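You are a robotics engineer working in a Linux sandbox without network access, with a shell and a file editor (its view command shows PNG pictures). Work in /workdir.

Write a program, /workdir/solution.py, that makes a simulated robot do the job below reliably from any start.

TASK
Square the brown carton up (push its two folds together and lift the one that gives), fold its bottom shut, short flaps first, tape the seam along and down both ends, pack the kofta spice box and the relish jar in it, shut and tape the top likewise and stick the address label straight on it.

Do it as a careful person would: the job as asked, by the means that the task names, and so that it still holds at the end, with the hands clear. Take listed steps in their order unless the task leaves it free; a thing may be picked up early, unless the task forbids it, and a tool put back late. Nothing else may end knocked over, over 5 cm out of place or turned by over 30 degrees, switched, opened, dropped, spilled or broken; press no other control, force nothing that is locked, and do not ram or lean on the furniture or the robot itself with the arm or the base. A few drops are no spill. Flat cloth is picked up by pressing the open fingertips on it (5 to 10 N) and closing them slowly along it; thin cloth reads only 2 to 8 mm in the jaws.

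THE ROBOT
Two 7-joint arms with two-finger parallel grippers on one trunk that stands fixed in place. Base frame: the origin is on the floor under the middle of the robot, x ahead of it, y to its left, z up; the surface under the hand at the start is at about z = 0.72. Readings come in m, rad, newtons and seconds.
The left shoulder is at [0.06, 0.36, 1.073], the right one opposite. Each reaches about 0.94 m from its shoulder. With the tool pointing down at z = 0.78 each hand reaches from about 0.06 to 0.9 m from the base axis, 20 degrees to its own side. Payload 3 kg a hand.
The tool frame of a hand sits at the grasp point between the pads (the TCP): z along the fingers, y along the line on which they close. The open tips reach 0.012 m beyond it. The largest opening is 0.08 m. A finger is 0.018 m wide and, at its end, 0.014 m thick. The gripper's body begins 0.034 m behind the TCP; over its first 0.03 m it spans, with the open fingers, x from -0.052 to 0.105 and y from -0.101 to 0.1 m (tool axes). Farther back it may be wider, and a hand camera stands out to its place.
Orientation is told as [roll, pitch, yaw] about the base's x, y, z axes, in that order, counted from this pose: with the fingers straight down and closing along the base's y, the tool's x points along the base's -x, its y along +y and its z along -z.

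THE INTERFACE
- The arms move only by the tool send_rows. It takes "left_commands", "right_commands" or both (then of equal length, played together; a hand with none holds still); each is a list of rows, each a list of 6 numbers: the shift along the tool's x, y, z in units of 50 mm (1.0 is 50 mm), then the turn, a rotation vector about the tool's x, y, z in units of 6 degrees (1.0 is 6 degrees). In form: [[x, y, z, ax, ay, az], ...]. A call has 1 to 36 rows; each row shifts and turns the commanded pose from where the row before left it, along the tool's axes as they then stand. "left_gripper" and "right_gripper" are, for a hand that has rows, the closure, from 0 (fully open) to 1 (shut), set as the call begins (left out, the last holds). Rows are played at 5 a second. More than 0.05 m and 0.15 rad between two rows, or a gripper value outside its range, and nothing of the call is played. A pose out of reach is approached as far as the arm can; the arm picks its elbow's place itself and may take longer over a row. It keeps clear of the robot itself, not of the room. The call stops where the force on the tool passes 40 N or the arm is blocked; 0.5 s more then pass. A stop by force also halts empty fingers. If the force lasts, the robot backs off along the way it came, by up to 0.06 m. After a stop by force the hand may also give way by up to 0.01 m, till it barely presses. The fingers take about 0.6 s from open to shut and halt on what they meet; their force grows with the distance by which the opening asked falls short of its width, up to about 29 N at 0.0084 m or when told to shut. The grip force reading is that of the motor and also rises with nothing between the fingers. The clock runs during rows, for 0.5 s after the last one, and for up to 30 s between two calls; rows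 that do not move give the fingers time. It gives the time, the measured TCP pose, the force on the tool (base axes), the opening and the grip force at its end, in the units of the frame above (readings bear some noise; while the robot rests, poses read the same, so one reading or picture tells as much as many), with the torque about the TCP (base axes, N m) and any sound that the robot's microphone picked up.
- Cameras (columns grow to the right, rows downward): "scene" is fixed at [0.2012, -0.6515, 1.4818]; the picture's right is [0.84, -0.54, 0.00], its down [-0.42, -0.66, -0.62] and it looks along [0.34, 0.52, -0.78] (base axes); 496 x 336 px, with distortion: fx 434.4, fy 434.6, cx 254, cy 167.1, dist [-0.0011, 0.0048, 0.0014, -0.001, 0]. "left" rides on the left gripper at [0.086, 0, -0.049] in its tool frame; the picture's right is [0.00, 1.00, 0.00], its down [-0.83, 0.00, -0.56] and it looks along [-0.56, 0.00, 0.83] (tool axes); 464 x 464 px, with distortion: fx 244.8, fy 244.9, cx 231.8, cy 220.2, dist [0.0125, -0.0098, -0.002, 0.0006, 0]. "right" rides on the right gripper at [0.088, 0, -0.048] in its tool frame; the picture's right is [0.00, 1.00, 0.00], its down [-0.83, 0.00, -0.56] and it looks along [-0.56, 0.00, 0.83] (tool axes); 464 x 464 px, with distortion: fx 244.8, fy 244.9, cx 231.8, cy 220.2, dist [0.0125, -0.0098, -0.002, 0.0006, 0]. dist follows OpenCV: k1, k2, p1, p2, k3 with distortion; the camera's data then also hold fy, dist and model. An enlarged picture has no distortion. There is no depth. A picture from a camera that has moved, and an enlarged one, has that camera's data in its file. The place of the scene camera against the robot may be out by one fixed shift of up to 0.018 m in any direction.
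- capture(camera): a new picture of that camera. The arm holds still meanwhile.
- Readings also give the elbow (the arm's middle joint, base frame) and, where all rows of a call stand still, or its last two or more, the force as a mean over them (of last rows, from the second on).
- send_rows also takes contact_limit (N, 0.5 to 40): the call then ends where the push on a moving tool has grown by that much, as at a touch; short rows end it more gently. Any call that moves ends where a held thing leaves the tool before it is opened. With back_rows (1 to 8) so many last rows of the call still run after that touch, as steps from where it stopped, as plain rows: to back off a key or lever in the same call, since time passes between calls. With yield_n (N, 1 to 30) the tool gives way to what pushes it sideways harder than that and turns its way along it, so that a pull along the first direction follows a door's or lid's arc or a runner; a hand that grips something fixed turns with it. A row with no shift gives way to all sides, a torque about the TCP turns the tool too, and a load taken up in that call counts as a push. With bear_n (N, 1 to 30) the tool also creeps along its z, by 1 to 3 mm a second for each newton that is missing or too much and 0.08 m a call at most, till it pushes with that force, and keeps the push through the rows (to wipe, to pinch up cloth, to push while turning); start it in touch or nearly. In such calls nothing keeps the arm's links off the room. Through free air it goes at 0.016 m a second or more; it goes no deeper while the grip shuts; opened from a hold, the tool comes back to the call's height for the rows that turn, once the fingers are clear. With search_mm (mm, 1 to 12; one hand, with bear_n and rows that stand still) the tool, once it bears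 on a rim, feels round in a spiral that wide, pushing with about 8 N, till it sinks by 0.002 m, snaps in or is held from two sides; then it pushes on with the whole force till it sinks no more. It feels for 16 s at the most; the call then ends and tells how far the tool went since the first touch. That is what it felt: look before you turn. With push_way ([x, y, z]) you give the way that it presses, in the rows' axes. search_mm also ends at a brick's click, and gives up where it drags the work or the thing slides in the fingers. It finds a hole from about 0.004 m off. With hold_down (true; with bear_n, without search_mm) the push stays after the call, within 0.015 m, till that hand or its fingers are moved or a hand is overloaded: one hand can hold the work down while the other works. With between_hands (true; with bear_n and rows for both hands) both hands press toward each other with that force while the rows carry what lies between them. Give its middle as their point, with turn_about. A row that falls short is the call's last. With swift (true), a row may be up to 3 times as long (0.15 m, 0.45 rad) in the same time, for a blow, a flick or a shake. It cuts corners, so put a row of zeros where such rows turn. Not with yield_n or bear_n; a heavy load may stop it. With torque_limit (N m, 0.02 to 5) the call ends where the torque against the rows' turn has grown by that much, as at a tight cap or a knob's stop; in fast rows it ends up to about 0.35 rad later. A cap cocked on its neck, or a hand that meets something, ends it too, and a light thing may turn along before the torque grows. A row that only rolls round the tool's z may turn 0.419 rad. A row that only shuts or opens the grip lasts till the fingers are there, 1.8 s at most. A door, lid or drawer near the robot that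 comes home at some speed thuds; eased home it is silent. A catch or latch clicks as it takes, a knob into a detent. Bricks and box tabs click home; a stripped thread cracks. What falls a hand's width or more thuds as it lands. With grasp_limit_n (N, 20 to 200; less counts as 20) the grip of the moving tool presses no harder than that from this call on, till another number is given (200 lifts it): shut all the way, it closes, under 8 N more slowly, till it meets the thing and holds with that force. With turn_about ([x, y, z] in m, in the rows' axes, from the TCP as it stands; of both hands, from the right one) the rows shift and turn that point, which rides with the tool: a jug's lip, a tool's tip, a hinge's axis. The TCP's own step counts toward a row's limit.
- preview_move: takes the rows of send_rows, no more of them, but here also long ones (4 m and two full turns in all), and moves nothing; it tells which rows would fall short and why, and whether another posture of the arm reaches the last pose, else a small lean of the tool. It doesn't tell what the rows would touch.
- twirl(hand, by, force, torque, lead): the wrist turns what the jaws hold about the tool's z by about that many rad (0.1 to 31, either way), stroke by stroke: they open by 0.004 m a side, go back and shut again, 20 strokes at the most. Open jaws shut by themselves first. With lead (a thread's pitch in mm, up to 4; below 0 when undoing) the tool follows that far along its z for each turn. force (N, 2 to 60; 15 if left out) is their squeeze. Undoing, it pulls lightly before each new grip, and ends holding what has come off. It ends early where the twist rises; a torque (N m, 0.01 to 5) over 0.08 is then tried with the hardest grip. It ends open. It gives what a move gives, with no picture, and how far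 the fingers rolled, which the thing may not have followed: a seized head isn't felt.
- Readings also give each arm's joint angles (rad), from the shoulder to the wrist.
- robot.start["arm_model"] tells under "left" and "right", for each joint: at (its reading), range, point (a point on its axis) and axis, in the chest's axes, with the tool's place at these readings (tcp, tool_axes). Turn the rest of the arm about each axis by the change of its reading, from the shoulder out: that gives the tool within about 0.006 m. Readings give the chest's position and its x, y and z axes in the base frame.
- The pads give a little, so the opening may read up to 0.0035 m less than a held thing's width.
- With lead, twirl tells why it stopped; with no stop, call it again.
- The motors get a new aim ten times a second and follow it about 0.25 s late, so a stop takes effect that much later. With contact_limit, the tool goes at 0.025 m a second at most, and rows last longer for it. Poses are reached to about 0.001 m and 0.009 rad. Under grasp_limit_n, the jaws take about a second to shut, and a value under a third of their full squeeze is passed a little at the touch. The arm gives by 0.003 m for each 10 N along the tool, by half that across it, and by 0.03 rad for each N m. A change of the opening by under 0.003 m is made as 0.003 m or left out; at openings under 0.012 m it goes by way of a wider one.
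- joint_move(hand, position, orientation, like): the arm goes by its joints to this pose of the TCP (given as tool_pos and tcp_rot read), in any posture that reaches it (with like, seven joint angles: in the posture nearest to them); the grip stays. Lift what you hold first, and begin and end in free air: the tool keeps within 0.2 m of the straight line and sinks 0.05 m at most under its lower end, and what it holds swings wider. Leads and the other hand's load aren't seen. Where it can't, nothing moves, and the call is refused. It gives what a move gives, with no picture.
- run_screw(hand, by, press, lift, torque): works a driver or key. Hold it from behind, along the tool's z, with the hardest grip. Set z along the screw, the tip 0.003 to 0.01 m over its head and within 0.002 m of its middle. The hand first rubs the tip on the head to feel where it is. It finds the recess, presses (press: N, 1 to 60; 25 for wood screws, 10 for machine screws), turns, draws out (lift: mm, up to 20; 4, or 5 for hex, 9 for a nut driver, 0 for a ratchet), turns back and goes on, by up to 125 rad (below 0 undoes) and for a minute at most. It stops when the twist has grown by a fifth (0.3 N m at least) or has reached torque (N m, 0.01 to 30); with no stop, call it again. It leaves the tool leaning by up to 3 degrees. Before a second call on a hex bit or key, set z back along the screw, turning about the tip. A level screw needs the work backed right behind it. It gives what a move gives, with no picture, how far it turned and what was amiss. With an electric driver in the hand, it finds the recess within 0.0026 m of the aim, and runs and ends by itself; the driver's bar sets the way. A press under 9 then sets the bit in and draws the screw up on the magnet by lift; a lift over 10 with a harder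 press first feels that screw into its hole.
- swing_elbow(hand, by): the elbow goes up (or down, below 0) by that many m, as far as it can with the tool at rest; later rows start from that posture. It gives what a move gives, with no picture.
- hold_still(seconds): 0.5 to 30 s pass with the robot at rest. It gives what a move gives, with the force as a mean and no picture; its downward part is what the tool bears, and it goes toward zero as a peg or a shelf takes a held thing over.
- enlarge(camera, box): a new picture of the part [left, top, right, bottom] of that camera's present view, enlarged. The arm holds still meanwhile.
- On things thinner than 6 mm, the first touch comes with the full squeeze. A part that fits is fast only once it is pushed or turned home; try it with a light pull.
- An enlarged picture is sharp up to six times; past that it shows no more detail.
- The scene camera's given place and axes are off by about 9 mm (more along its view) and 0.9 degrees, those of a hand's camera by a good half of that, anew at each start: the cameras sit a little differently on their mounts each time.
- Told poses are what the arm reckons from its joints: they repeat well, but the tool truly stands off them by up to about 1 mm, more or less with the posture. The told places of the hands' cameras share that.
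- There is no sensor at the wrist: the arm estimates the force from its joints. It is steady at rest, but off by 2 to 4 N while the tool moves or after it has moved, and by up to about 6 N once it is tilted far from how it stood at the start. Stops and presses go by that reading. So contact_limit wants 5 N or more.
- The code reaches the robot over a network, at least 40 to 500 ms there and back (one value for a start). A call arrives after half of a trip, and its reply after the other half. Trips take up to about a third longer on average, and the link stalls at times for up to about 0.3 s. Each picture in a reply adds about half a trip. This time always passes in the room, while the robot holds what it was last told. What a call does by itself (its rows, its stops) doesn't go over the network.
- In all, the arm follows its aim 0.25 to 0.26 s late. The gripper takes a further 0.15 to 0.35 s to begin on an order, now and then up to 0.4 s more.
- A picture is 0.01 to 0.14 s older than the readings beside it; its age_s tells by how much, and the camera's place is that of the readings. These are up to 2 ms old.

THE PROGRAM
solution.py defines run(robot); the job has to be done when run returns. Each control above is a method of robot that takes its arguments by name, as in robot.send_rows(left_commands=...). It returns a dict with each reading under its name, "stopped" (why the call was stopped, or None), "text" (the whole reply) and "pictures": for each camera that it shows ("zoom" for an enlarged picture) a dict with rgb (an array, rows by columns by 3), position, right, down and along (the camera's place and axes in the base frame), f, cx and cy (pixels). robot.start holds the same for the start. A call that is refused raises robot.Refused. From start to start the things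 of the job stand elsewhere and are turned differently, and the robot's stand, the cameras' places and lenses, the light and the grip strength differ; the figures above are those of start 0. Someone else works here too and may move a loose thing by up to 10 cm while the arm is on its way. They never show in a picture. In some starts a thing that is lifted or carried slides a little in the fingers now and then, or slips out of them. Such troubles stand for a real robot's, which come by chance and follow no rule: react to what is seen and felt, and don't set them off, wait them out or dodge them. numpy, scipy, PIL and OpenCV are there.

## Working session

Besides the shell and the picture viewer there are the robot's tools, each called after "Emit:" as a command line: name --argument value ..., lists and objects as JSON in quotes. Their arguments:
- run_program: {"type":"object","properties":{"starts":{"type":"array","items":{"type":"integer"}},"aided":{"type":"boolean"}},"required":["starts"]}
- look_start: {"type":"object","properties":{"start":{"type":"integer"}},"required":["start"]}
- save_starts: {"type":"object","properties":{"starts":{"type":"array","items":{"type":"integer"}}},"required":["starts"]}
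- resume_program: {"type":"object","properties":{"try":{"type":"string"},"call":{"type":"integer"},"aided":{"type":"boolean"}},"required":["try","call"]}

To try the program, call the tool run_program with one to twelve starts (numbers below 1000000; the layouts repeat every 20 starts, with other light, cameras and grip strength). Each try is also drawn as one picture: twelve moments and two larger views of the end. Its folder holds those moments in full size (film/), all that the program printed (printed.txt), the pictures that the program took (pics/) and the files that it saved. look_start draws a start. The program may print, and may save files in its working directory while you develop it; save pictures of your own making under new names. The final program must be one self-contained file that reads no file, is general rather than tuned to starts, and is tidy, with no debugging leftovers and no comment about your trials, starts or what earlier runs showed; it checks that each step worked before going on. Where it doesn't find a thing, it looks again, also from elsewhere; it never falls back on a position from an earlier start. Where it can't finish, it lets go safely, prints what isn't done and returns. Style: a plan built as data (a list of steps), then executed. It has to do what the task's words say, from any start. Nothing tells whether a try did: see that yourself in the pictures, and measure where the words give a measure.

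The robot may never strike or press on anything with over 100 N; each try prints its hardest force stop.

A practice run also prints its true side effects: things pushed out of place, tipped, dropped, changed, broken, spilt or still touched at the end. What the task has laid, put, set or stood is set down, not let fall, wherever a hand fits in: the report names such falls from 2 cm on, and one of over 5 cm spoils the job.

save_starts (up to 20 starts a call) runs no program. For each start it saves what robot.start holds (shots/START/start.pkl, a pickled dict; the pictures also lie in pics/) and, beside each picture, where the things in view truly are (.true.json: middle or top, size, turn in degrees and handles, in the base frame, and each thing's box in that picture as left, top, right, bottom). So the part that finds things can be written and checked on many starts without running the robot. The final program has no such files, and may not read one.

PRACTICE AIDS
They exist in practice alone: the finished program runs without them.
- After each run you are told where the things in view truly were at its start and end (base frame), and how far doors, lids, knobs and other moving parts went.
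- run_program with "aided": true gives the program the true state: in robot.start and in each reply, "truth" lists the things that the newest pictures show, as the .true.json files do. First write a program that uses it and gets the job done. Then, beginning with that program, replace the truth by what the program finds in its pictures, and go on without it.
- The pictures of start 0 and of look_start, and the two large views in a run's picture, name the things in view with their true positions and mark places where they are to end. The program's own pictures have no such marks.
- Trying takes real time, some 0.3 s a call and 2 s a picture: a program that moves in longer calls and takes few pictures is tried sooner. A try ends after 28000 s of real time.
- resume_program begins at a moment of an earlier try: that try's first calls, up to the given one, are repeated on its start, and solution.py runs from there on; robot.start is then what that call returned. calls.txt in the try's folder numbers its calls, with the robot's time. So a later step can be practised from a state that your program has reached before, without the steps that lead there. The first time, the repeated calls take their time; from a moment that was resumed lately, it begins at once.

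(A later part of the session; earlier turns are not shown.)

View /tmp/m.png

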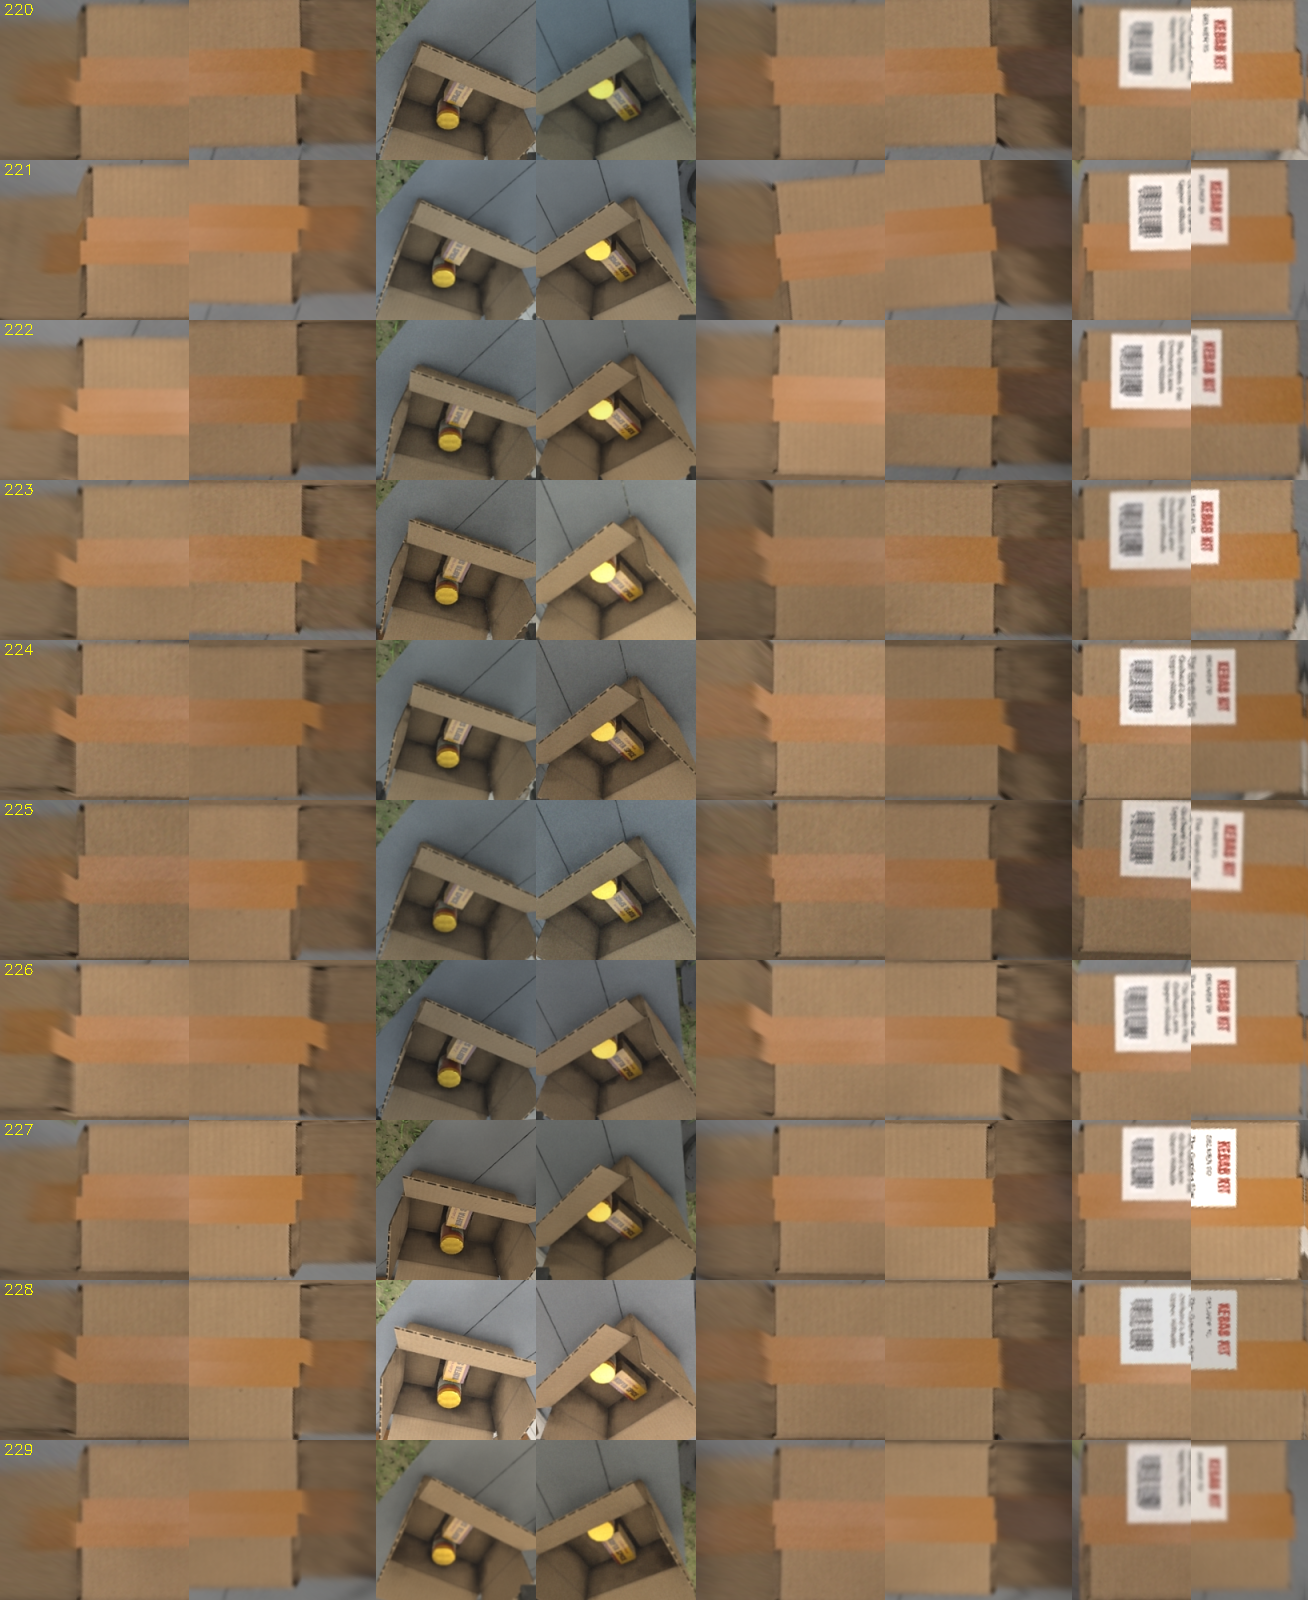

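Emit:
run_program --starts '[230,231,232,233,234,235,236,237,238,239]'

```text
start 230: the program ran to its end; ended at 884 s after 399 calls; force stops 0; side effects: none; picture: runs/111_start230/film.png
truly, at the start (base frame, m): brown carton middle [0.6, -0.225, 0.722], turned -90.0 degrees; kofta spice box middle [0.516, 0.037, 0.74], turned -58.0 degrees; brown carton inside top [0.555, -0.225, 0.798], turned -90.0 degrees; relish jar middle [0.597, 0.071, 0.752], turned 86.0 degrees; address label middle [0.695, 0.03, 0.795], turned -90.0 degrees; label feeder middle [0.721, 0.03, 0.757], turned -90.0 degrees; brown carton back bottom flap middle [0.511, -0.375, 0.731], turned to 0.0 degrees (shut 90.0, open 0.0); brown carton right bottom flap middle [0.515, -0.41, 0.724], turned to -0.0 degrees (shut 90.0, open 0.0); brown carton front bottom flap middle [0.511, -0.225, 0.722], turned to 0.0 degrees (shut 90.0, open 0.0); brown carton left bottom flap middle [0.515, -0.19, 0.728], turned to 0.0 degrees (shut 90.0, open 0.0); brown carton back wall middle [0.6, -0.375, 0.731], turned to 178.0 degrees (shut 90.0, open 0.0); brown carton right wall middle [0.6, -0.41, 0.724], turned to 2.0 degrees (shut 90.0, open 0.0); brown carton left wall middle [0.6, -0.19, 0.728], turned to 2.0 degrees (shut 90.0, open 0.0); brown carton back top flap middle [0.689, -0.375, 0.731], turned to 0.0 degrees (shut 90.0, open 0.0); brown carton front top flap middle [0.689, -0.225, 0.722], turned to 0.0 degrees (shut 90.0, open 0.0); brown carton left top flap middle [0.685, -0.19, 0.728], turned to 0.0 degrees (shut 90.0, open 0.0)
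truly, at the end (base frame, m): brown carton middle [0.523, -0.088, 0.773], turned 20.0 degrees; address label middle [0.527, -0.132, 0.825], turned -70.0 degrees; brown carton front top flap middle [0.536, -0.124, 0.823], turned to 90.1 degrees (shut 90.0, open 0.0); brown carton back top flap middle [0.566, -0.196, 0.823], turned to 90.0 degrees (shut 90.0, open 0.0); brown carton left top flap middle [0.481, -0.184, 0.819], turned to 89.8 degrees (shut 90.0, open 0.0); brown carton back wall middle [0.579, -0.231, 0.772], turned to 91.8 degrees (shut 90.0, open 0.0); brown carton left wall middle [0.446, -0.198, 0.772], turned to 88.2 degrees (shut 90.0, open 0.0); brown carton right top flap middle [0.621, -0.136, 0.819], turned to 89.8 degrees (shut 90.0, open 0.0); brown carton right wall middle [0.656, -0.122, 0.772], turned to 88.2 degrees (shut 90.0, open 0.0); label feeder middle [0.721, 0.03, 0.757], turned -90.0 degrees
truly, parts that move: brown carton back bottom flap turns from 90 (shut) to 0 (open) degrees: 0 at the start, -14.8 to 90.5 on the way, 89.9 at the end; brown carton right bottom flap turns from 90 (shut) to 0 (open) degrees: -0 at the start, -0 to 107.7 on the way, 89.7 at the end; brown carton front bottom flap turns from 90 (shut) to 0 (open) degrees: 0 at the start, -2.4 to 90.3 on the way, 89.9 at the end; brown carton left bottom flap turns from 90 (shut) to 0 (open) degrees: 0 at the start, 0 to 112.5 on the way, 89.7 at the end; brown carton back wall turns from 90 (shut) to 0 (open) degrees: 178 at the start, 45 to 178 on the way, 91.8 at the end; brown carton right wall turns from 90 (shut) to 0 (open) degrees: 2 at the start, 2 to 135 on the way, 88.2 at the end; brown carton left wall turns from 90 (shut) to 0 (open) degrees: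 2 at the start, 2 to 135 on the way, 88.2 at the end; brown carton back top flap turns from 90 (shut) to 0 (open) degrees: 0 at the start, -98.7 to 90.3 on the way, 90 at the end
The carton is packed, taped and labelled.

start 231: the program ran to its end; ended at 966 s after 424 calls; force stops 0; side effects: none; picture: runs/111_start231/film.png
truly, at the start (base frame, m): brown carton middle [0.405, -0.066, 0.722], turned -103.0 degrees; kofta spice box middle [0.323, 0.306, 0.74], turned 113.0 degrees; brown carton inside top [0.361, -0.056, 0.798], turned -103.0 degrees; relish jar middle [0.445, 0.141, 0.752], turned 89.0 degrees; address label middle [0.568, 0.108, 0.795], turned -96.0 degrees; brown carton front top flap middle [0.491, -0.087, 0.722], turned to 0.0 degrees (shut 90.0, open 0.0); brown carton left top flap middle [0.495, -0.052, 0.728], turned to 0.0 degrees (shut 90.0, open 0.0); brown carton back top flap middle [0.456, -0.233, 0.731], turned to 0.0 degrees (shut 90.0, open 0.0); leaflet middle [0.761, -0.238, 0.853], turned -94.0 degrees; brown carton left wall middle [0.413, -0.032, 0.728], turned to 2.0 degrees (shut 90.0, open 0.0); brown carton back wall middle [0.37, -0.212, 0.731], turned to 178.0 degrees (shut 90.0, open 0.0); label feeder middle [0.594, 0.106, 0.757], turned -96.0 degrees; brown carton left bottom flap middle [0.33, -0.012, 0.728], turned to 0.0 degrees (shut 90.0, open 0.0); brown carton front bottom flap middle [0.318, -0.046, 0.722], turned to 0.0 degrees (shut 90.0, open 0.0); brown carton back bottom flap middle [0.283, -0.191, 0.731], turned to 0.0 degrees (shut 90.0, open 0.0)
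truly, at the end (base frame, m): brown carton middle [0.472, -0.092, 0.773], turned 24.0 degrees; address label middle [0.481, -0.134, 0.825], turned -66.0 degrees; brown carton front top flap middle [0.487, -0.127, 0.823], turned to 90.2 degrees (shut 90.0, open 0.0); brown carton back top flap middle [0.523, -0.196, 0.823], turned to 90.1 degrees (shut 90.0, open 0.0); brown carton left top flap middle [0.437, -0.19, 0.819], turned to 89.8 degrees (shut 90.0, open 0.0); brown carton back wall middle [0.538, -0.231, 0.772], turned to 91.9 degrees (shut 90.0, open 0.0); brown carton right top flap middle [0.573, -0.133, 0.819], turned to 89.9 degrees (shut 90.0, open 0.0); brown carton left wall middle [0.403, -0.207, 0.772], turned to 88.1 degrees (shut 90.0, open 0.0); red tape gun middle [0.449, -0.472, 0.749], turned 32.0 degrees; brown carton right wall middle [0.607, -0.117, 0.772], turned to 88.1 degrees (shut 90.0, open 0.0); label feeder middle [0.594, 0.106, 0.757], turned -96.0 degrees; leaflet middle [0.761, -0.238, 0.853], turned -94.0 degrees
truly, parts that move: brown carton front top flap turns from 90 (shut) to 0 (open) degrees: 0 at the start, -100.1 to 90.3 on the way, 90.2 at the end; brown carton left top flap turns from 90 (shut) to 0 (open) degrees: 0 at the start, -1.5 to 118.2 on the way, 89.8 at the end; brown carton back top flap turns from 90 (shut) to 0 (open) degrees: 0 at the start, -99.9 to 90.5 on the way, 90.1 at the end; brown carton left wall turns from 90 (shut) to 0 (open) degrees: 2 at the start, 2 to 135 on the way, 88.1 at the end; brown carton back wall turns from 90 (shut) to 0 (open) degrees: 178 at the start, 45 to 178 on the way, 91.9 at the end; brown carton left bottom flap turns from 90 (shut) to 0 (open) degrees: 0 at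 the start, 0 to 115 on the way, 89.7 at the end; brown carton front bottom flap turns from 90 (shut) to 0 (open) degrees: 0 at the start, -2.4 to 90.2 on the way, 89.9 at the end; brown carton back bottom flap turns from 90 (shut) to 0 (open) degrees: 0 at the start, -37.5 to 90.3 on the way, 89.9 at the end
Trouble on trying to tape the bottom: the gun has slid in the fingers
The carton is packed, taped and labelled.

start 232: the program ran to its end; ended at 53 s after 33 calls; force stops 0; side effects: none; picture: runs/111_start232/film.png
truly, at the start (base frame, m): brown carton middle [0.551, -0.242, 0.722], turned -95.0 degrees; kofta spice box middle [0.523, 0.051, 0.74], turned -19.0 degrees; brown carton inside top [0.506, -0.238, 0.798], turned -95.0 degrees; relish jar middle [0.74, -0.098, 0.752], turned -22.0 degrees; address label middle [0.738, 0.025, 0.795], turned -68.0 degrees; label feeder middle [0.763, 0.034, 0.757], turned -68.0 degrees; brown carton back bottom flap middle [0.45, -0.384, 0.731], turned to 0.0 degrees (shut 90.0, open 0.0); brown carton back wall middle [0.538, -0.391, 0.731], turned to 178.0 degrees (shut 90.0, open 0.0); brown carton right bottom flap middle [0.451, -0.419, 0.724], turned to -0.0 degrees (shut 90.0, open 0.0); brown carton front bottom flap middle [0.462, -0.234, 0.722], turned to 0.0 degrees (shut 90.0, open 0.0); brown carton left bottom flap middle [0.469, -0.199, 0.728], turned to 0.0 degrees (shut 90.0, open 0.0); brown carton left wall middle [0.553, -0.207, 0.728], turned to 2.0 degrees (shut 90.0, open 0.0); brown carton back top flap middle [0.627, -0.398, 0.731], turned to 0.0 degrees (shut 90.0, open 0.0); brown carton front top flap middle [0.639, -0.249, 0.722], turned to 0.0 degrees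 (shut 90.0, open 0.0); brown carton left top flap middle [0.638, -0.214, 0.728], turned to 0.0 degrees (shut 90.0, open 0.0)
truly, at the end (base frame, m): brown carton middle [0.551, -0.242, 0.722], turned -95.0 degrees; kofta spice box middle [0.523, 0.051, 0.74], turned -19.0 degrees; brown carton inside top [0.506, -0.238, 0.798], turned -95.0 degrees; relish jar middle [0.74, -0.098, 0.752], turned -22.0 degrees; address label middle [0.738, 0.025, 0.795], turned -68.0 degrees; brown carton right bottom flap middle [0.451, -0.419, 0.724], turned to -0.0 degrees (shut 90.0, open 0.0); brown carton back bottom flap middle [0.45, -0.384, 0.731], turned to 0.0 degrees (shut 90.0, open 0.0); brown carton right wall middle [0.535, -0.426, 0.724], turned to 2.0 degrees (shut 90.0, open 0.0); brown carton back wall middle [0.538, -0.391, 0.731], turned to 178.0 degrees (shut 90.0, open 0.0); brown carton right top flap middle [0.62, -0.433, 0.724], turned to -0.0 degrees (shut 90.0, open 0.0); brown carton back top flap middle [0.627, -0.398, 0.731], turned to 0.0 degrees (shut 90.0, open 0.0); red tape gun middle [0.657, -0.685, 0.749], turned 11.0 degrees
truly, parts that move: brown carton back bottom flap turns from 90 (shut) to 0 (open) degrees: 0 at the start, 0 to 0 on the way, 0 at the end; brown carton back wall turns from 90 (shut) to 0 (open) degrees: 178 at the start, 178 to 178 on the way, 178 at the end; brown carton right bottom flap turns from 90 (shut) to 0 (open) degrees: -0 at the start, -0 to -0 on the way, -0 at the end; brown carton front bottom flap turns from 90 (shut) to 0 (open) degrees: 0 at the start, 0 to 0 on the way, 0 at the end; brown carton left bottom flap turns from 90 (shut) to 0 (open) degrees: 0 at the start, 0 to 0 on the way, 0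 at the end; brown carton left wall turns from 90 (shut) to 0 (open) degrees: 2 at the start, 2 to 2 on the way, 2 at the end; brown carton back top flap turns from 90 (shut) to 0 (open) degrees: 0 at the start, 0 to 0 on the way, 0 at the end; brown carton front top flap turns from 90 (shut) to 0 (open) degrees: 0 at the start, 0 to 0 on the way, 0 at the end
Trouble on trying to look over the table: the label is nowhere to be seen
Trouble on trying to look over the table: the label is nowhere to be seen
Trouble on trying to look over the table: the label is nowhere to be seen
Stopped, as it doesn't work. Not done: look over the table; make room; lay the flat carton clear; square the carton up; stand it bottom up; true its corners; fold the bottom's short flaps; turn it for taping; fold the bottom's long flaps; tape the bottom; turn it upright; spread the top open; pack the spice box; pack the relish jar; fold the top's far short flap; fold the top's near short flap; raise the top's long flaps; fold the top's long flaps; tape the top; make room for labelling; peel the label off; lay the label on the lid; press the label on

start 233: the program ran to its end; ended at 890 s after 379 calls; force stops 0; side effects: none; picture: runs/111_start233/film.png
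truly, at the start (base frame, m): brown carton middle [0.494, -0.071, 0.722], turned -65.0 degrees; kofta spice box middle [0.466, 0.274, 0.74], turned -163.0 degrees; brown carton inside top [0.454, -0.09, 0.798], turned -65.0 degrees; relish jar middle [0.373, 0.12, 0.752], turned -113.0 degrees; address label middle [0.587, 0.148, 0.795], turned -69.0 degrees; brown carton back top flap middle [0.638, -0.169, 0.731], turned to 0.0 degrees (shut 90.0, open 0.0); brown carton back wall middle [0.558, -0.207, 0.731], turned to 178.0 degrees (shut 90.0, open 0.0); leaflet middle [0.845, -0.209, 0.853], turned -88.0 degrees; brown carton back bottom flap middle [0.477, -0.244, 0.731], turned to 0.0 degrees (shut 90.0, open 0.0); label feeder middle [0.611, 0.158, 0.757], turned -69.0 degrees; brown carton front top flap middle [0.575, -0.033, 0.722], turned to 0.0 degrees (shut 90.0, open 0.0); brown carton left top flap middle [0.556, -0.003, 0.728], turned to 0.0 degrees (shut 90.0, open 0.0); brown carton left wall middle [0.48, -0.039, 0.728], turned to 2.0 degrees (shut 90.0, open 0.0); brown carton front bottom flap middle [0.414, -0.109, 0.722], turned to 0.0 degrees (shut 90.0, open 0.0); brown carton left bottom flap middle [0.403, -0.075, 0.728], turned to 0.0 degrees (shut 90.0, open 0.0); red tape gun middle [0.542, -0.51, 0.749], turned 13.0 degrees
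truly, at the end (base frame, m): brown carton middle [0.462, -0.094, 0.773], turned 24.0 degrees; address label middle [0.469, -0.137, 0.825], turned -66.0 degrees; brown carton front top flap middle [0.477, -0.129, 0.823], turned to 90.1 degrees (shut 90.0, open 0.0); brown carton left top flap middle [0.427, -0.193, 0.819], turned to 89.8 degrees (shut 90.0, open 0.0); brown carton back top flap middle [0.512, -0.198, 0.823], turned to 90.0 degrees (shut 90.0, open 0.0); brown carton back wall middle [0.528, -0.232, 0.772], turned to 91.3 degrees (shut 90.0, open 0.0); brown carton left wall middle [0.393, -0.209, 0.772], turned to 88.7 degrees (shut 90.0, open 0.0); brown carton right top flap middle [0.562, -0.133, 0.819], turned to 89.8 degrees (shut 90.0, open 0.0); brown carton right wall middle [0.597, -0.117, 0.772], turned to 88.7 degrees (shut 90.0, open 0.0); red tape gun middle [0.538, -0.505, 0.749], turned 14.0 degrees; label feeder middle [0.611, 0.158, 0.757], turned -69.0 degrees
truly, parts that move: brown carton back top flap turns from 90 (shut) to 0 (open) degrees: 0 at the start, -99.6 to 90.6 on the way, 90 at the end; brown carton back wall turns from 90 (shut) to 0 (open) degrees: 178 at the start, 45 to 178 on the way, 91.3 at the end; brown carton back bottom flap turns from 90 (shut) to 0 (open) degrees: 0 at the start, -18.1 to 90.5 on the way, 89.9 at the end; brown carton front top flap turns from 90 (shut) to 0 (open) degrees: 0 at the start, -98.6 to 90.3 on the way, 90.1 at the end; brown carton left top flap turns from 90 (shut) to 0 (open) degrees: 0 at the start, 0 to 116.8 on the way, 89.8 at the end; brown carton left wall turns from 90 (shut) to 0 (open) degrees: 2 at the start, 2 to 135 on the way, 88.7 at the end; brown carton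 front bottom flap turns from 90 (shut) to 0 (open) degrees: 0 at the start, -2.4 to 90.3 on the way, 89.9 at the end; brown carton left bottom flap turns from 90 (shut) to 0 (open) degrees: 0 at the start, 0 to 114.8 on the way, 89.7 at the end
The carton is packed, taped and labelled.

start 234: the program ran to its end; ended at 967 s after 398 calls; force stops 0; side effects: none; picture: runs/111_start234/film.png
truly, at the start (base frame, m): brown carton middle [0.612, -0.225, 0.722], turned -87.0 degrees; kofta spice box middle [0.494, 0.128, 0.74], turned -80.0 degrees; brown carton inside top [0.568, -0.227, 0.798], turned -87.0 degrees; relish jar middle [0.45, -0.075, 0.752], turned 142.0 degrees; address label middle [0.708, 0.02, 0.795], turned -109.0 degrees; brown carton back bottom flap middle [0.531, -0.379, 0.731], turned to 0.0 degrees (shut 90.0, open 0.0); brown carton back wall middle [0.62, -0.374, 0.731], turned to 178.0 degrees (shut 90.0, open 0.0); brown carton back top flap middle [0.709, -0.37, 0.731], turned to 0.0 degrees (shut 90.0, open 0.0); brown carton front bottom flap middle [0.524, -0.229, 0.722], turned to 0.0 degrees (shut 90.0, open 0.0); brown carton left bottom flap middle [0.526, -0.194, 0.728], turned to 0.0 degrees (shut 90.0, open 0.0); brown carton left wall middle [0.61, -0.19, 0.728], turned to 2.0 degrees (shut 90.0, open 0.0); leaflet middle [0.869, -0.417, 0.853], turned -89.0 degrees; brown carton front top flap middle [0.701, -0.22, 0.722], turned to 0.0 degrees (shut 90.0, open 0.0); brown carton left top flap middle [0.695, -0.185, 0.728], turned to 0.0 degrees (shut 90.0, open 0.0); label feeder middle [0.732, 0.012, 0.757], turned -109.0 degrees; red tape gun middle [0.566, -0.701, 0.749], turned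 -4.0 degrees
truly, at the end (base frame, m): brown carton middle [0.512, -0.085, 0.773], turned 18.0 degrees; address label middle [0.513, -0.131, 0.825], turned -72.0 degrees; brown carton front top flap middle [0.524, -0.122, 0.823], turned to 90.1 degrees (shut 90.0, open 0.0); brown carton back top flap middle [0.55, -0.195, 0.823], turned to 90.0 degrees (shut 90.0, open 0.0); brown carton left top flap middle [0.467, -0.181, 0.819], turned to 89.8 degrees (shut 90.0, open 0.0); brown carton back wall middle [0.562, -0.231, 0.772], turned to 90.9 degrees (shut 90.0, open 0.0); brown carton left wall middle [0.431, -0.193, 0.772], turned to 89.1 degrees (shut 90.0, open 0.0); brown carton right top flap middle [0.607, -0.136, 0.819], turned to 89.8 degrees (shut 90.0, open 0.0); brown carton right wall middle [0.644, -0.124, 0.773], turned to 89.1 degrees (shut 90.0, open 0.0); label feeder middle [0.732, 0.012, 0.757], turned -109.0 degrees
truly, parts that move: brown carton back bottom flap turns from 90 (shut) to 0 (open) degrees: 0 at the start, -13.9 to 90.5 on the way, 89.9 at the end; brown carton back wall turns from 90 (shut) to 0 (open) degrees: 178 at the start, 45 to 178 on the way, 90.9 at the end; brown carton back top flap turns from 90 (shut) to 0 (open) degrees: 0 at the start, -99.8 to 90.6 on the way, 90 at the end; brown carton front bottom flap turns from 90 (shut) to 0 (open) degrees: 0 at the start, -2.4 to 90.3 on the way, 89.9 at the end; brown carton left bottom flap turns from 90 (shut) to 0 (open) degrees: 0 at the start, 0 to 112.7 on the way, 89.7 at the end; brown carton left wall turns from 90 (shut) to 0 (open) degrees: 2 at the start, 2 to 135 on the way, 89.1 at the end; brown carton front top flap turns from 90 (shut) to 0 (open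) degrees: 0 at the start, -98.7 to 90.3 on the way, 90.1 at the end; brown carton left top flap turns from 90 (shut) to 0 (open) degrees: 0 at the start, 0 to 118.6 on the way, 89.8 at the end
Trouble on trying to make room: the box is not where it was
The carton is packed, taped and labelled.

start 235: the program ran to its end; ended at 41 s after 33 calls; force stops 0; side effects: none; picture: runs/111_start235/film.png
truly, at the start (base frame, m): brown carton middle [0.576, -0.168, 0.722], turned -93.0 degrees; kofta spice box middle [0.606, 0.058, 0.74], turned -25.0 degrees; brown carton inside top [0.531, -0.166, 0.798], turned -93.0 degrees; relish jar middle [0.47, -0.024, 0.752], turned -12.0 degrees; address label middle [0.758, 0.026, 0.795], turned -94.0 degrees; brown carton back wall middle [0.568, -0.318, 0.731], turned to 178.0 degrees (shut 90.0, open 0.0); brown carton back bottom flap middle [0.479, -0.313, 0.731], turned to 0.0 degrees (shut 90.0, open 0.0); brown carton back top flap middle [0.656, -0.323, 0.731], turned to 0.0 degrees (shut 90.0, open 0.0); brown carton front bottom flap middle [0.487, -0.163, 0.722], turned to 0.0 degrees (shut 90.0, open 0.0); brown carton front top flap middle [0.664, -0.173, 0.722], turned to 0.0 degrees (shut 90.0, open 0.0); label feeder middle [0.784, 0.024, 0.757], turned -94.0 degrees; brown carton left wall middle [0.578, -0.133, 0.728], turned to 2.0 degrees (shut 90.0, open 0.0); brown carton left bottom flap middle [0.493, -0.129, 0.728], turned to 0.0 degrees (shut 90.0, open 0.0); brown carton left top flap middle [0.662, -0.138, 0.728], turned to 0.0 degrees (shut 90.0, open 0.0); red tape gun middle [0.656, -0.683, 0.749], turned 28.0 degrees
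truly, at the end (base frame, m): brown carton middle [0.576, -0.168, 0.722], turned -93.0 degrees; kofta spice box middle [0.606, 0.058, 0.74], turned -25.0 degrees; brown carton inside top [0.531, -0.166, 0.798], turned -93.0 degrees; relish jar middle [0.47, -0.024, 0.752], turned -12.0 degrees; address label middle [0.758, 0.026, 0.795], turned -94.0 degrees; brown carton right bottom flap middle [0.481, -0.348, 0.724], turned to -0.0 degrees (shut 90.0, open 0.0); brown carton back bottom flap middle [0.479, -0.313, 0.731], turned to 0.0 degrees (shut 90.0, open 0.0); brown carton right wall middle [0.566, -0.353, 0.724], turned to 2.0 degrees (shut 90.0, open 0.0); brown carton back wall middle [0.568, -0.318, 0.731], turned to 178.0 degrees (shut 90.0, open 0.0)
truly, parts that move: brown carton back wall turns from 90 (shut) to 0 (open) degrees: 178 at the start, 178 to 178 on the way, 178 at the end; brown carton back bottom flap turns from 90 (shut) to 0 (open) degrees: 0 at the start, 0 to 0 on the way, 0 at the end; brown carton back top flap turns from 90 (shut) to 0 (open) degrees: 0 at the start, 0 to 0 on the way, 0 at the end; brown carton front bottom flap turns from 90 (shut) to 0 (open) degrees: 0 at the start, 0 to 0 on the way, 0 at the end; brown carton front top flap turns from 90 (shut) to 0 (open) degrees: 0 at the start, 0 to 0 on the way, 0 at the end; brown carton left wall turns from 90 (shut) to 0 (open) degrees: 2 at the start, 2 to 2 on the way, 2 at the end; brown carton left bottom flap turns from 90 (shut) to 0 (open) degrees: 0 at the start, 0 to 0 on the way, 0 at the end; brown carton left top flap turns from 90 (shut) to 0 (open) degrees: 0 at the start, 0 to 0 on the way, 0 at the end
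Trouble on trying to look over the table: the carton is nowhere to be seen
Trouble on trying to look over the table: the carton is nowhere to be seen
Trouble on trying to look over the table: the carton is nowhere to be seen
Stopped, as it doesn't work. Not done: look over the table; make room; lay the flat carton clear; square the carton up; stand it bottom up; true its corners; fold the bottom's short flaps; turn it for taping; fold the bottom's long flaps; tape the bottom; turn it upright; spread the top open; pack the spice box; pack the relish jar; fold the top's far short flap; fold the top's near short flap; raise the top's long flaps; fold the top's long flaps; tape the top; make room for labelling; peel the label off; lay the label on the lid; press the label on

start 236: the program ran to its end; ended at 873 s after 391 calls; force stops 0; side effects: none; picture: runs/111_start236/film.png
truly, at the start (base frame, m): brown carton middle [0.588, -0.107, 0.722], turned -78.0 degrees; kofta spice box middle [0.59, 0.289, 0.74], turned -69.0 degrees; brown carton inside top [0.544, -0.116, 0.798], turned -78.0 degrees; relish jar middle [0.594, 0.116, 0.752], turned -63.0 degrees; address label middle [0.805, 0.135, 0.795], turned -84.0 degrees; brown carton front bottom flap middle [0.501, -0.125, 0.722], turned to 0.0 degrees (shut 90.0, open 0.0); brown carton back wall middle [0.618, -0.254, 0.731], turned to 178.0 degrees (shut 90.0, open 0.0); brown carton back bottom flap middle [0.531, -0.272, 0.731], turned to 0.0 degrees (shut 90.0, open 0.0); brown carton left wall middle [0.581, -0.073, 0.728], turned to 2.0 degrees (shut 90.0, open 0.0); brown carton left bottom flap middle [0.498, -0.09, 0.728], turned to 0.0 degrees (shut 90.0, open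 0.0); brown carton right wall middle [0.625, -0.289, 0.724], turned to 2.0 degrees (shut 90.0, open 0.0); brown carton right bottom flap middle [0.542, -0.306, 0.724], turned to -0.0 degrees (shut 90.0, open 0.0); brown carton front top flap middle [0.675, -0.089, 0.722], turned to 0.0 degrees (shut 90.0, open 0.0); brown carton back top flap middle [0.705, -0.236, 0.731], turned to 0.0 degrees (shut 90.0, open 0.0); brown carton left top flap middle [0.664, -0.056, 0.728], turned to 0.0 degrees (shut 90.0, open 0.0); brown carton right top flap middle [0.708, -0.271, 0.724], turned to -0.0 degrees (shut 90.0, open 0.0)
truly, at the end (base frame, m): brown carton middle [0.553, -0.072, 0.773], turned 14.0 degrees; address label middle [0.538, -0.119, 0.825], turned -77.0 degrees; brown carton back top flap middle [0.584, -0.183, 0.823], turned to 90.0 degrees (shut 90.0, open 0.0); brown carton front top flap middle [0.562, -0.109, 0.823], turned to 90.1 degrees (shut 90.0, open 0.0); brown carton left top flap middle [0.501, -0.163, 0.819], turned to 89.8 degrees (shut 90.0, open 0.0); brown carton back wall middle [0.593, -0.22, 0.772], turned to 91.2 degrees (shut 90.0, open 0.0); brown carton right top flap middle [0.644, -0.128, 0.819], turned to 89.8 degrees (shut 90.0, open 0.0); brown carton left wall middle [0.464, -0.173, 0.772], turned to 88.8 degrees (shut 90.0, open 0.0); red tape gun middle [0.699, -0.49, 0.749], turned 36.0 degrees
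truly, parts that move: brown carton front bottom flap turns from 90 (shut) to 0 (open) degrees: 0 at the start, -2.3 to 90.3 on the way, 89.9 at the end; brown carton back wall turns from 90 (shut) to 0 (open) degrees: 178 at the start, 45 to 178 on the way, 91.2 at the end; brown carton back bottom flap turns from 90 (shut) to 0 (open) degrees: 0 at the start, -15.3 to 90.5 on the way, 89.9 at the end; brown carton left wall turns from 90 (shut) to 0 (open) degrees: 2 at the start, 2 to 135 on the way, 88.8 at the end; brown carton left bottom flap turns from 90 (shut) to 0 (open) degrees: 0 at the start, 0 to 113.5 on the way, 89.7 at the end; brown carton right wall turns from 90 (shut) to 0 (open) degrees: 2 at the start, 2 to 135 on the way, 88.8 at the end; brown carton right bottom flap turns from 90 (shut) to 0 (open) degrees: -0 at the start, -0 to 111.7 on the way, 89.7 at the end; brown carton front top flap turns from 90 (shut) to 0 (open) degrees: 0 at the start, -99.4 to 90.3 on the way, 90.1 at the end
The carton is packed, taped and labelled.

start 237: the program ran to its end; ended at 935 s after 421 calls; force stops 1, the hardest at 46 N; side effects: none; picture: runs/111_start237/film.png
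truly, at the start (base frame, m): brown carton middle [0.514, -0.127, 0.722], turned -87.0 degrees; kofta spice box middle [0.6, 0.2, 0.74], turned -64.0 degrees; brown carton inside top [0.47, -0.13, 0.798], turned -87.0 degrees; relish jar middle [0.393, 0.045, 0.752], turned -58.0 degrees; address label middle [0.594, 0.065, 0.795], turned -88.0 degrees; brown carton back wall middle [0.521, -0.277, 0.731], turned to 178.0 degrees (shut 90.0, open 0.0); brown carton back top flap middle [0.61, -0.273, 0.731], turned to 0.0 degrees (shut 90.0, open 0.0); brown carton back bottom flap middle [0.433, -0.281, 0.731], turned to 0.0 degrees (shut 90.0, open 0.0); red tape gun middle [0.492, -0.5, 0.749], turned 10.0 degrees; label feeder middle [0.62, 0.066, 0.757], turned -88.0 degrees; brown carton front top flap middle [0.603, -0.123, 0.722], turned to 0.0 degrees (shut 90.0, open 0.0); brown carton left wall middle [0.512, -0.092, 0.728], turned to 2.0 degrees (shut 90.0, open 0.0); leaflet middle [0.8, -0.184, 0.853], turned -88.0 degrees; brown carton front bottom flap middle [0.425, -0.132, 0.722], turned to 0.0 degrees (shut 90.0, open 0.0); brown carton left top flap middle [0.597, -0.088, 0.728], turned to 0.0 degrees (shut 90.0, open 0.0); brown carton left bottom flap middle [0.428, -0.096, 0.728], turned to 0.0 degrees (shut 90.0, open 0.0)
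truly, at the end (base frame, m): brown carton middle [0.468, -0.081, 0.773], turned 27.0 degrees; address label middle [0.475, -0.123, 0.825], turned -63.0 degrees; brown carton front top flap middle [0.486, -0.115, 0.823], turned to 90.2 degrees (shut 90.0, open 0.0); brown carton left top flap middle [0.438, -0.182, 0.819], turned to 89.8 degrees (shut 90.0, open 0.0); brown carton back top flap middle [0.522, -0.183, 0.823], turned to 90.0 degrees (shut 90.0, open 0.0); brown carton back wall middle [0.539, -0.217, 0.772], turned to 90.9 degrees (shut 90.0, open 0.0); brown carton left wall middle [0.404, -0.2, 0.772], turned to 89.1 degrees (shut 90.0, open 0.0); brown carton right top flap middle [0.57, -0.117, 0.819], turned to 89.8 degrees (shut 90.0, open 0.0); red tape gun middle [0.496, -0.5, 0.749], turned 12.0 degrees; brown carton right wall middle [0.604, -0.099, 0.772], turned to 89.1 degrees (shut 90.0, open 0.0); label feeder middle [0.62, 0.066, 0.757], turned -88.0 degrees; leaflet middle [0.8, -0.184, 0.853], turned -88.0 degrees
truly, parts that move: brown carton back wall turns from 90 (shut) to 0 (open) degrees: 178 at the start, 45 to 178 on the way, 90.9 at the end; brown carton back top flap turns from 90 (shut) to 0 (open) degrees: 0 at the start, -99.7 to 90.3 on the way, 90 at the end; brown carton back bottom flap turns from 90 (shut) to 0 (open) degrees: 0 at the start, -22.1 to 90.3 on the way, 89.9 at the end; brown carton front top flap turns from 90 (shut) to 0 (open) degrees: 0 at the start, -99 to 90.3 on the way, 90.2 at the end; brown carton left wall turns from 90 (shut) to 0 (open) degrees: 2 at the start, 2 to 135 on the way, 89.1 at the end; brown carton front bottom flap turns from 90 (shut) to 0 (open) degrees: 0 at the start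, -2.4 to 90.3 on the way, 89.9 at the end; brown carton left top flap turns from 90 (shut) to 0 (open) degrees: 0 at the start, 0 to 124.3 on the way, 89.8 at the end; brown carton left bottom flap turns from 90 (shut) to 0 (open) degrees: 0 at the start, 0 to 109.2 on the way, 89.7 at the end
Trouble on trying to fold the bottom's long flaps: stopped in row 20 (right hand): the force on the tool passed its limit at 46 N (the readings are from after the stop); the commanded pose is now the measured one
The carton is packed, taped and labelled.

start 238: the program ran to its end; ended at 998 s after 396 calls; force stops 0; side effects: none; picture: runs/111_start238/film.png
truly, at the start (base frame, m): brown carton middle [0.717, -0.161, 0.722], turned -90.0 degrees; kofta spice box middle [0.486, 0.114, 0.74], turned 127.0 degrees; brown carton inside top [0.672, -0.16, 0.798], turned -90.0 degrees; relish jar middle [0.521, -0.003, 0.752], turned -79.0 degrees; address label middle [0.659, 0.116, 0.795], turned -70.0 degrees; label feeder middle [0.683, 0.125, 0.757], turned -70.0 degrees; brown carton back bottom flap middle [0.628, -0.31, 0.731], turned to 0.0 degrees (shut 90.0, open 0.0); brown carton right bottom flap middle [0.631, -0.345, 0.724], turned to -0.0 degrees (shut 90.0, open 0.0); brown carton front bottom flap middle [0.628, -0.16, 0.722], turned to 0.0 degrees (shut 90.0, open 0.0); brown carton left bottom flap middle [0.632, -0.125, 0.728], turned to 0.0 degrees (shut 90.0, open 0.0); brown carton back wall middle [0.716, -0.31, 0.731], turned to 178.0 degrees (shut 90.0, open 0.0); brown carton right wall middle [0.716, -0.346, 0.724], turned to 2.0 degrees (shut 90.0, open 0.0); brown carton left wall middle [0.717, -0.125, 0.728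], turned to 2.0 degrees (shut 90.0, open 0.0); red tape gun middle [0.592, -0.575, 0.749], turned 35.0 degrees
truly, at the end (base frame, m): brown carton middle [0.518, -0.089, 0.773], turned 20.0 degrees; address label middle [0.523, -0.134, 0.825], turned -70.0 degrees; brown carton front top flap middle [0.531, -0.125, 0.823], turned to 90.1 degrees (shut 90.0, open 0.0); brown carton back top flap middle [0.56, -0.197, 0.823], turned to 90.0 degrees (shut 90.0, open 0.0); brown carton left top flap middle [0.476, -0.185, 0.819], turned to 89.8 degrees (shut 90.0, open 0.0); brown carton back wall middle [0.573, -0.233, 0.772], turned to 91.3 degrees (shut 90.0, open 0.0); brown carton left wall middle [0.44, -0.199, 0.773], turned to 88.7 degrees (shut 90.0, open 0.0); brown carton right top flap middle [0.615, -0.136, 0.819], turned to 89.8 degrees (shut 90.0, open 0.0); brown carton right wall middle [0.651, -0.123, 0.773], turned to 88.7 degrees (shut 90.0, open 0.0); red tape gun middle [0.589, -0.575, 0.749], turned 36.0 degrees; label feeder middle [0.683, 0.125, 0.757], turned -70.0 degrees
truly, parts that move: brown carton back bottom flap turns from 90 (shut) to 0 (open) degrees: 0 at the start, -19.2 to 90.3 on the way, 89.9 at the end; brown carton right bottom flap turns from 90 (shut) to 0 (open) degrees: -0 at the start, -0 to 118.4 on the way, 89.7 at the end; brown carton front bottom flap turns from 90 (shut) to 0 (open) degrees: 0 at the start, -2.3 to 90.3 on the way, 89.9 at the end; brown carton left bottom flap turns from 90 (shut) to 0 (open) degrees: 0 at the start, 0 to 113.9 on the way, 89.7 at the end; brown carton back wall turns from 90 (shut) to 0 (open) degrees: 178 at the start, 45 to 178 on the way, 91.3 at the end; brown carton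 right wall turns from 90 (shut) to 0 (open) degrees: 2 at the start, 2 to 135 on the way, 88.7 at the end; brown carton left wall turns from 90 (shut) to 0 (open) degrees: 2 at the start, 2 to 135 on the way, 88.7 at the end; brown carton front top flap turns from 90 (shut) to 0 (open) degrees: 0 at the start, -98.2 to 90.3 on the way, 90.1 at the end
Trouble on trying to make room: the box is not where it was
The carton is packed, taped and labelled.

start 239: the program ran to its end; ended at 920 s after 389 calls; force stops 0; side effects: none; picture: runs/111_start239/film.png
truly, at the start (base frame, m): brown carton middle [0.569, -0.231, 0.722], turned -103.0 degrees; kofta spice box middle [0.466, 0.147, 0.74], turned -28.0 degrees; brown carton inside top [0.526, -0.22, 0.798], turned -103.0 degrees; relish jar middle [0.437, -0.008, 0.752], turned -149.0 degrees; address label middle [0.642, 0.092, 0.795], turned -83.0 degrees; label feeder middle [0.668, 0.095, 0.757], turned -83.0 degrees; brown carton back bottom flap middle [0.449, -0.356, 0.731], turned to 0.0 degrees (shut 90.0, open 0.0); brown carton back wall middle [0.535, -0.377, 0.731], turned to 178.0 degrees (shut 90.0, open 0.0); brown carton front bottom flap middle [0.483, -0.21, 0.722], turned to 0.0 degrees (shut 90.0, open 0.0); brown carton right wall middle [0.527, -0.411, 0.724], turned to 2.0 degrees (shut 90.0, open 0.0); brown carton left bottom flap middle [0.494, -0.177, 0.728], turned to 0.0 degrees (shut 90.0, open 0.0); brown carton left wall middle [0.577, -0.196, 0.728], turned to 2.0 degrees (shut 90.0, open 0.0); brown carton back top flap middle [0.622, -0.397, 0.731], turned to 0.0 degrees (shut 90.0, open 0.0); brown carton front top flap middle [0.656,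 -0.251, 0.722], turned to 0.0 degrees (shut 90.0, open 0.0); brown carton left top flap middle [0.66, -0.216, 0.728], turned to 0.0 degrees (shut 90.0, open 0.0)
truly, at the end (base frame, m): brown carton middle [0.494, -0.123, 0.773], turned 20.0 degrees; address label middle [0.498, -0.167, 0.825], turned -71.0 degrees; brown carton front top flap middle [0.507, -0.159, 0.823], turned to 90.1 degrees (shut 90.0, open 0.0); brown carton back top flap middle [0.536, -0.231, 0.823], turned to 90.0 degrees (shut 90.0, open 0.0); brown carton left top flap middle [0.452, -0.219, 0.819], turned to 89.8 degrees (shut 90.0, open 0.0); brown carton back wall middle [0.549, -0.267, 0.772], turned to 91.2 degrees (shut 90.0, open 0.0); brown carton left wall middle [0.416, -0.232, 0.772], turned to 88.8 degrees (shut 90.0, open 0.0); brown carton right top flap middle [0.591, -0.171, 0.819], turned to 89.8 degrees (shut 90.0, open 0.0); brown carton right wall middle [0.627, -0.157, 0.772], turned to 88.8 degrees (shut 90.0, open 0.0); red tape gun middle [0.575, -0.64, 0.749], turned -6.0 degrees; label feeder middle [0.668, 0.095, 0.757], turned -83.0 degrees
truly, parts that move: brown carton back bottom flap turns from 90 (shut) to 0 (open) degrees: 0 at the start, -18.6 to 90.5 on the way, 89.9 at the end; brown carton back wall turns from 90 (shut) to 0 (open) degrees: 178 at the start, 45 to 178 on the way, 91.2 at the end; brown carton front bottom flap turns from 90 (shut) to 0 (open) degrees: 0 at the start, -2.4 to 90.3 on the way, 89.9 at the end; brown carton right wall turns from 90 (shut) to 0 (open) degrees: 2 at the start, 2 to 135 on the way, 88.8 at the end; brown carton left bottom flap turns from 90 (shut) to 0 (open) degrees: 0 at the start, 0 to 112.6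 on the way, 89.7 at the end; brown carton left wall turns from 90 (shut) to 0 (open) degrees: 2 at the start, 2 to 135 on the way, 88.8 at the end; brown carton back top flap turns from 90 (shut) to 0 (open) degrees: 0 at the start, -98.8 to 90.6 on the way, 90 at the end; brown carton front top flap turns from 90 (shut) to 0 (open) degrees: 0 at the start, -99.4 to 90.3 on the way, 90.1 at the end
Trouble on trying to tape the bottom: stopped in row 17 (right hand): the held thing left the tool; the commanded pose is now the measured one
The carton is packed, taped and labelled.
```

```bash
cd /workdir/dev; ls ../runs/111_start232/pics | grep png | tr '\n' ' '; python - <<'E'
import cv2,glob,numpy as np
rows=[]
for s in (232,235):
    fs=[f for f in sorted(glob.glob(f'/workdir/runs/111_start{s}/pics/*.png')) if 'scene' not in f][:8]
    print(fs)
    ims=[cv2.resize(cv2.imread(f),(330,330)) for f in fs]
    rows+= [np.hstack(ims[:4]),np.hstack(ims[4:8])]
cv2.imwrite('/tmp/m.png',np.vstack(rows))
E
```

```text
000_left.png 000_right.png 000_scene.png 002_left.png 003_right.png 006_left.png 008_left.png 011_left.png 013_left.png 016_left.png 017_right.png 019_left.png 022_left.png 024_left.png 027_left.png 029_left.png 030_right.png 033_left.png 035_left.png 038_left.png 040_left.png ['/workdir/runs/111_start232/pics/000_left.png', '/workdir/runs/111_start232/pics/000_right.png', '/workdir/runs/111_start232/pics/002_left.png', '/workdir/runs/111_start232/pics/003_right.png', '/workdir/runs/111_start232/pics/006_left.png', '/workdir/runs/111_start232/pics/008_left.png', '/workdir/runs/111_start232/pics/011_left.png', '/workdir/runs/111_start232/pics/013_left.png']
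['/workdir/runs/111_start235/pics/000_left.png', '/workdir/runs/111_start235/pics/000_right.png', '/workdir/runs/111_start235/pics/002_left.png', '/workdir/runs/111_start235/pics/003_right.png', '/workdir/runs/111_start235/pics/006_right.png', '/workdir/runs/111_start235/pics/008_right.png', '/workdir/runs/111_start235/pics/011_right.png', '/workdir/runs/111_start235/pics/013_right.png']
```

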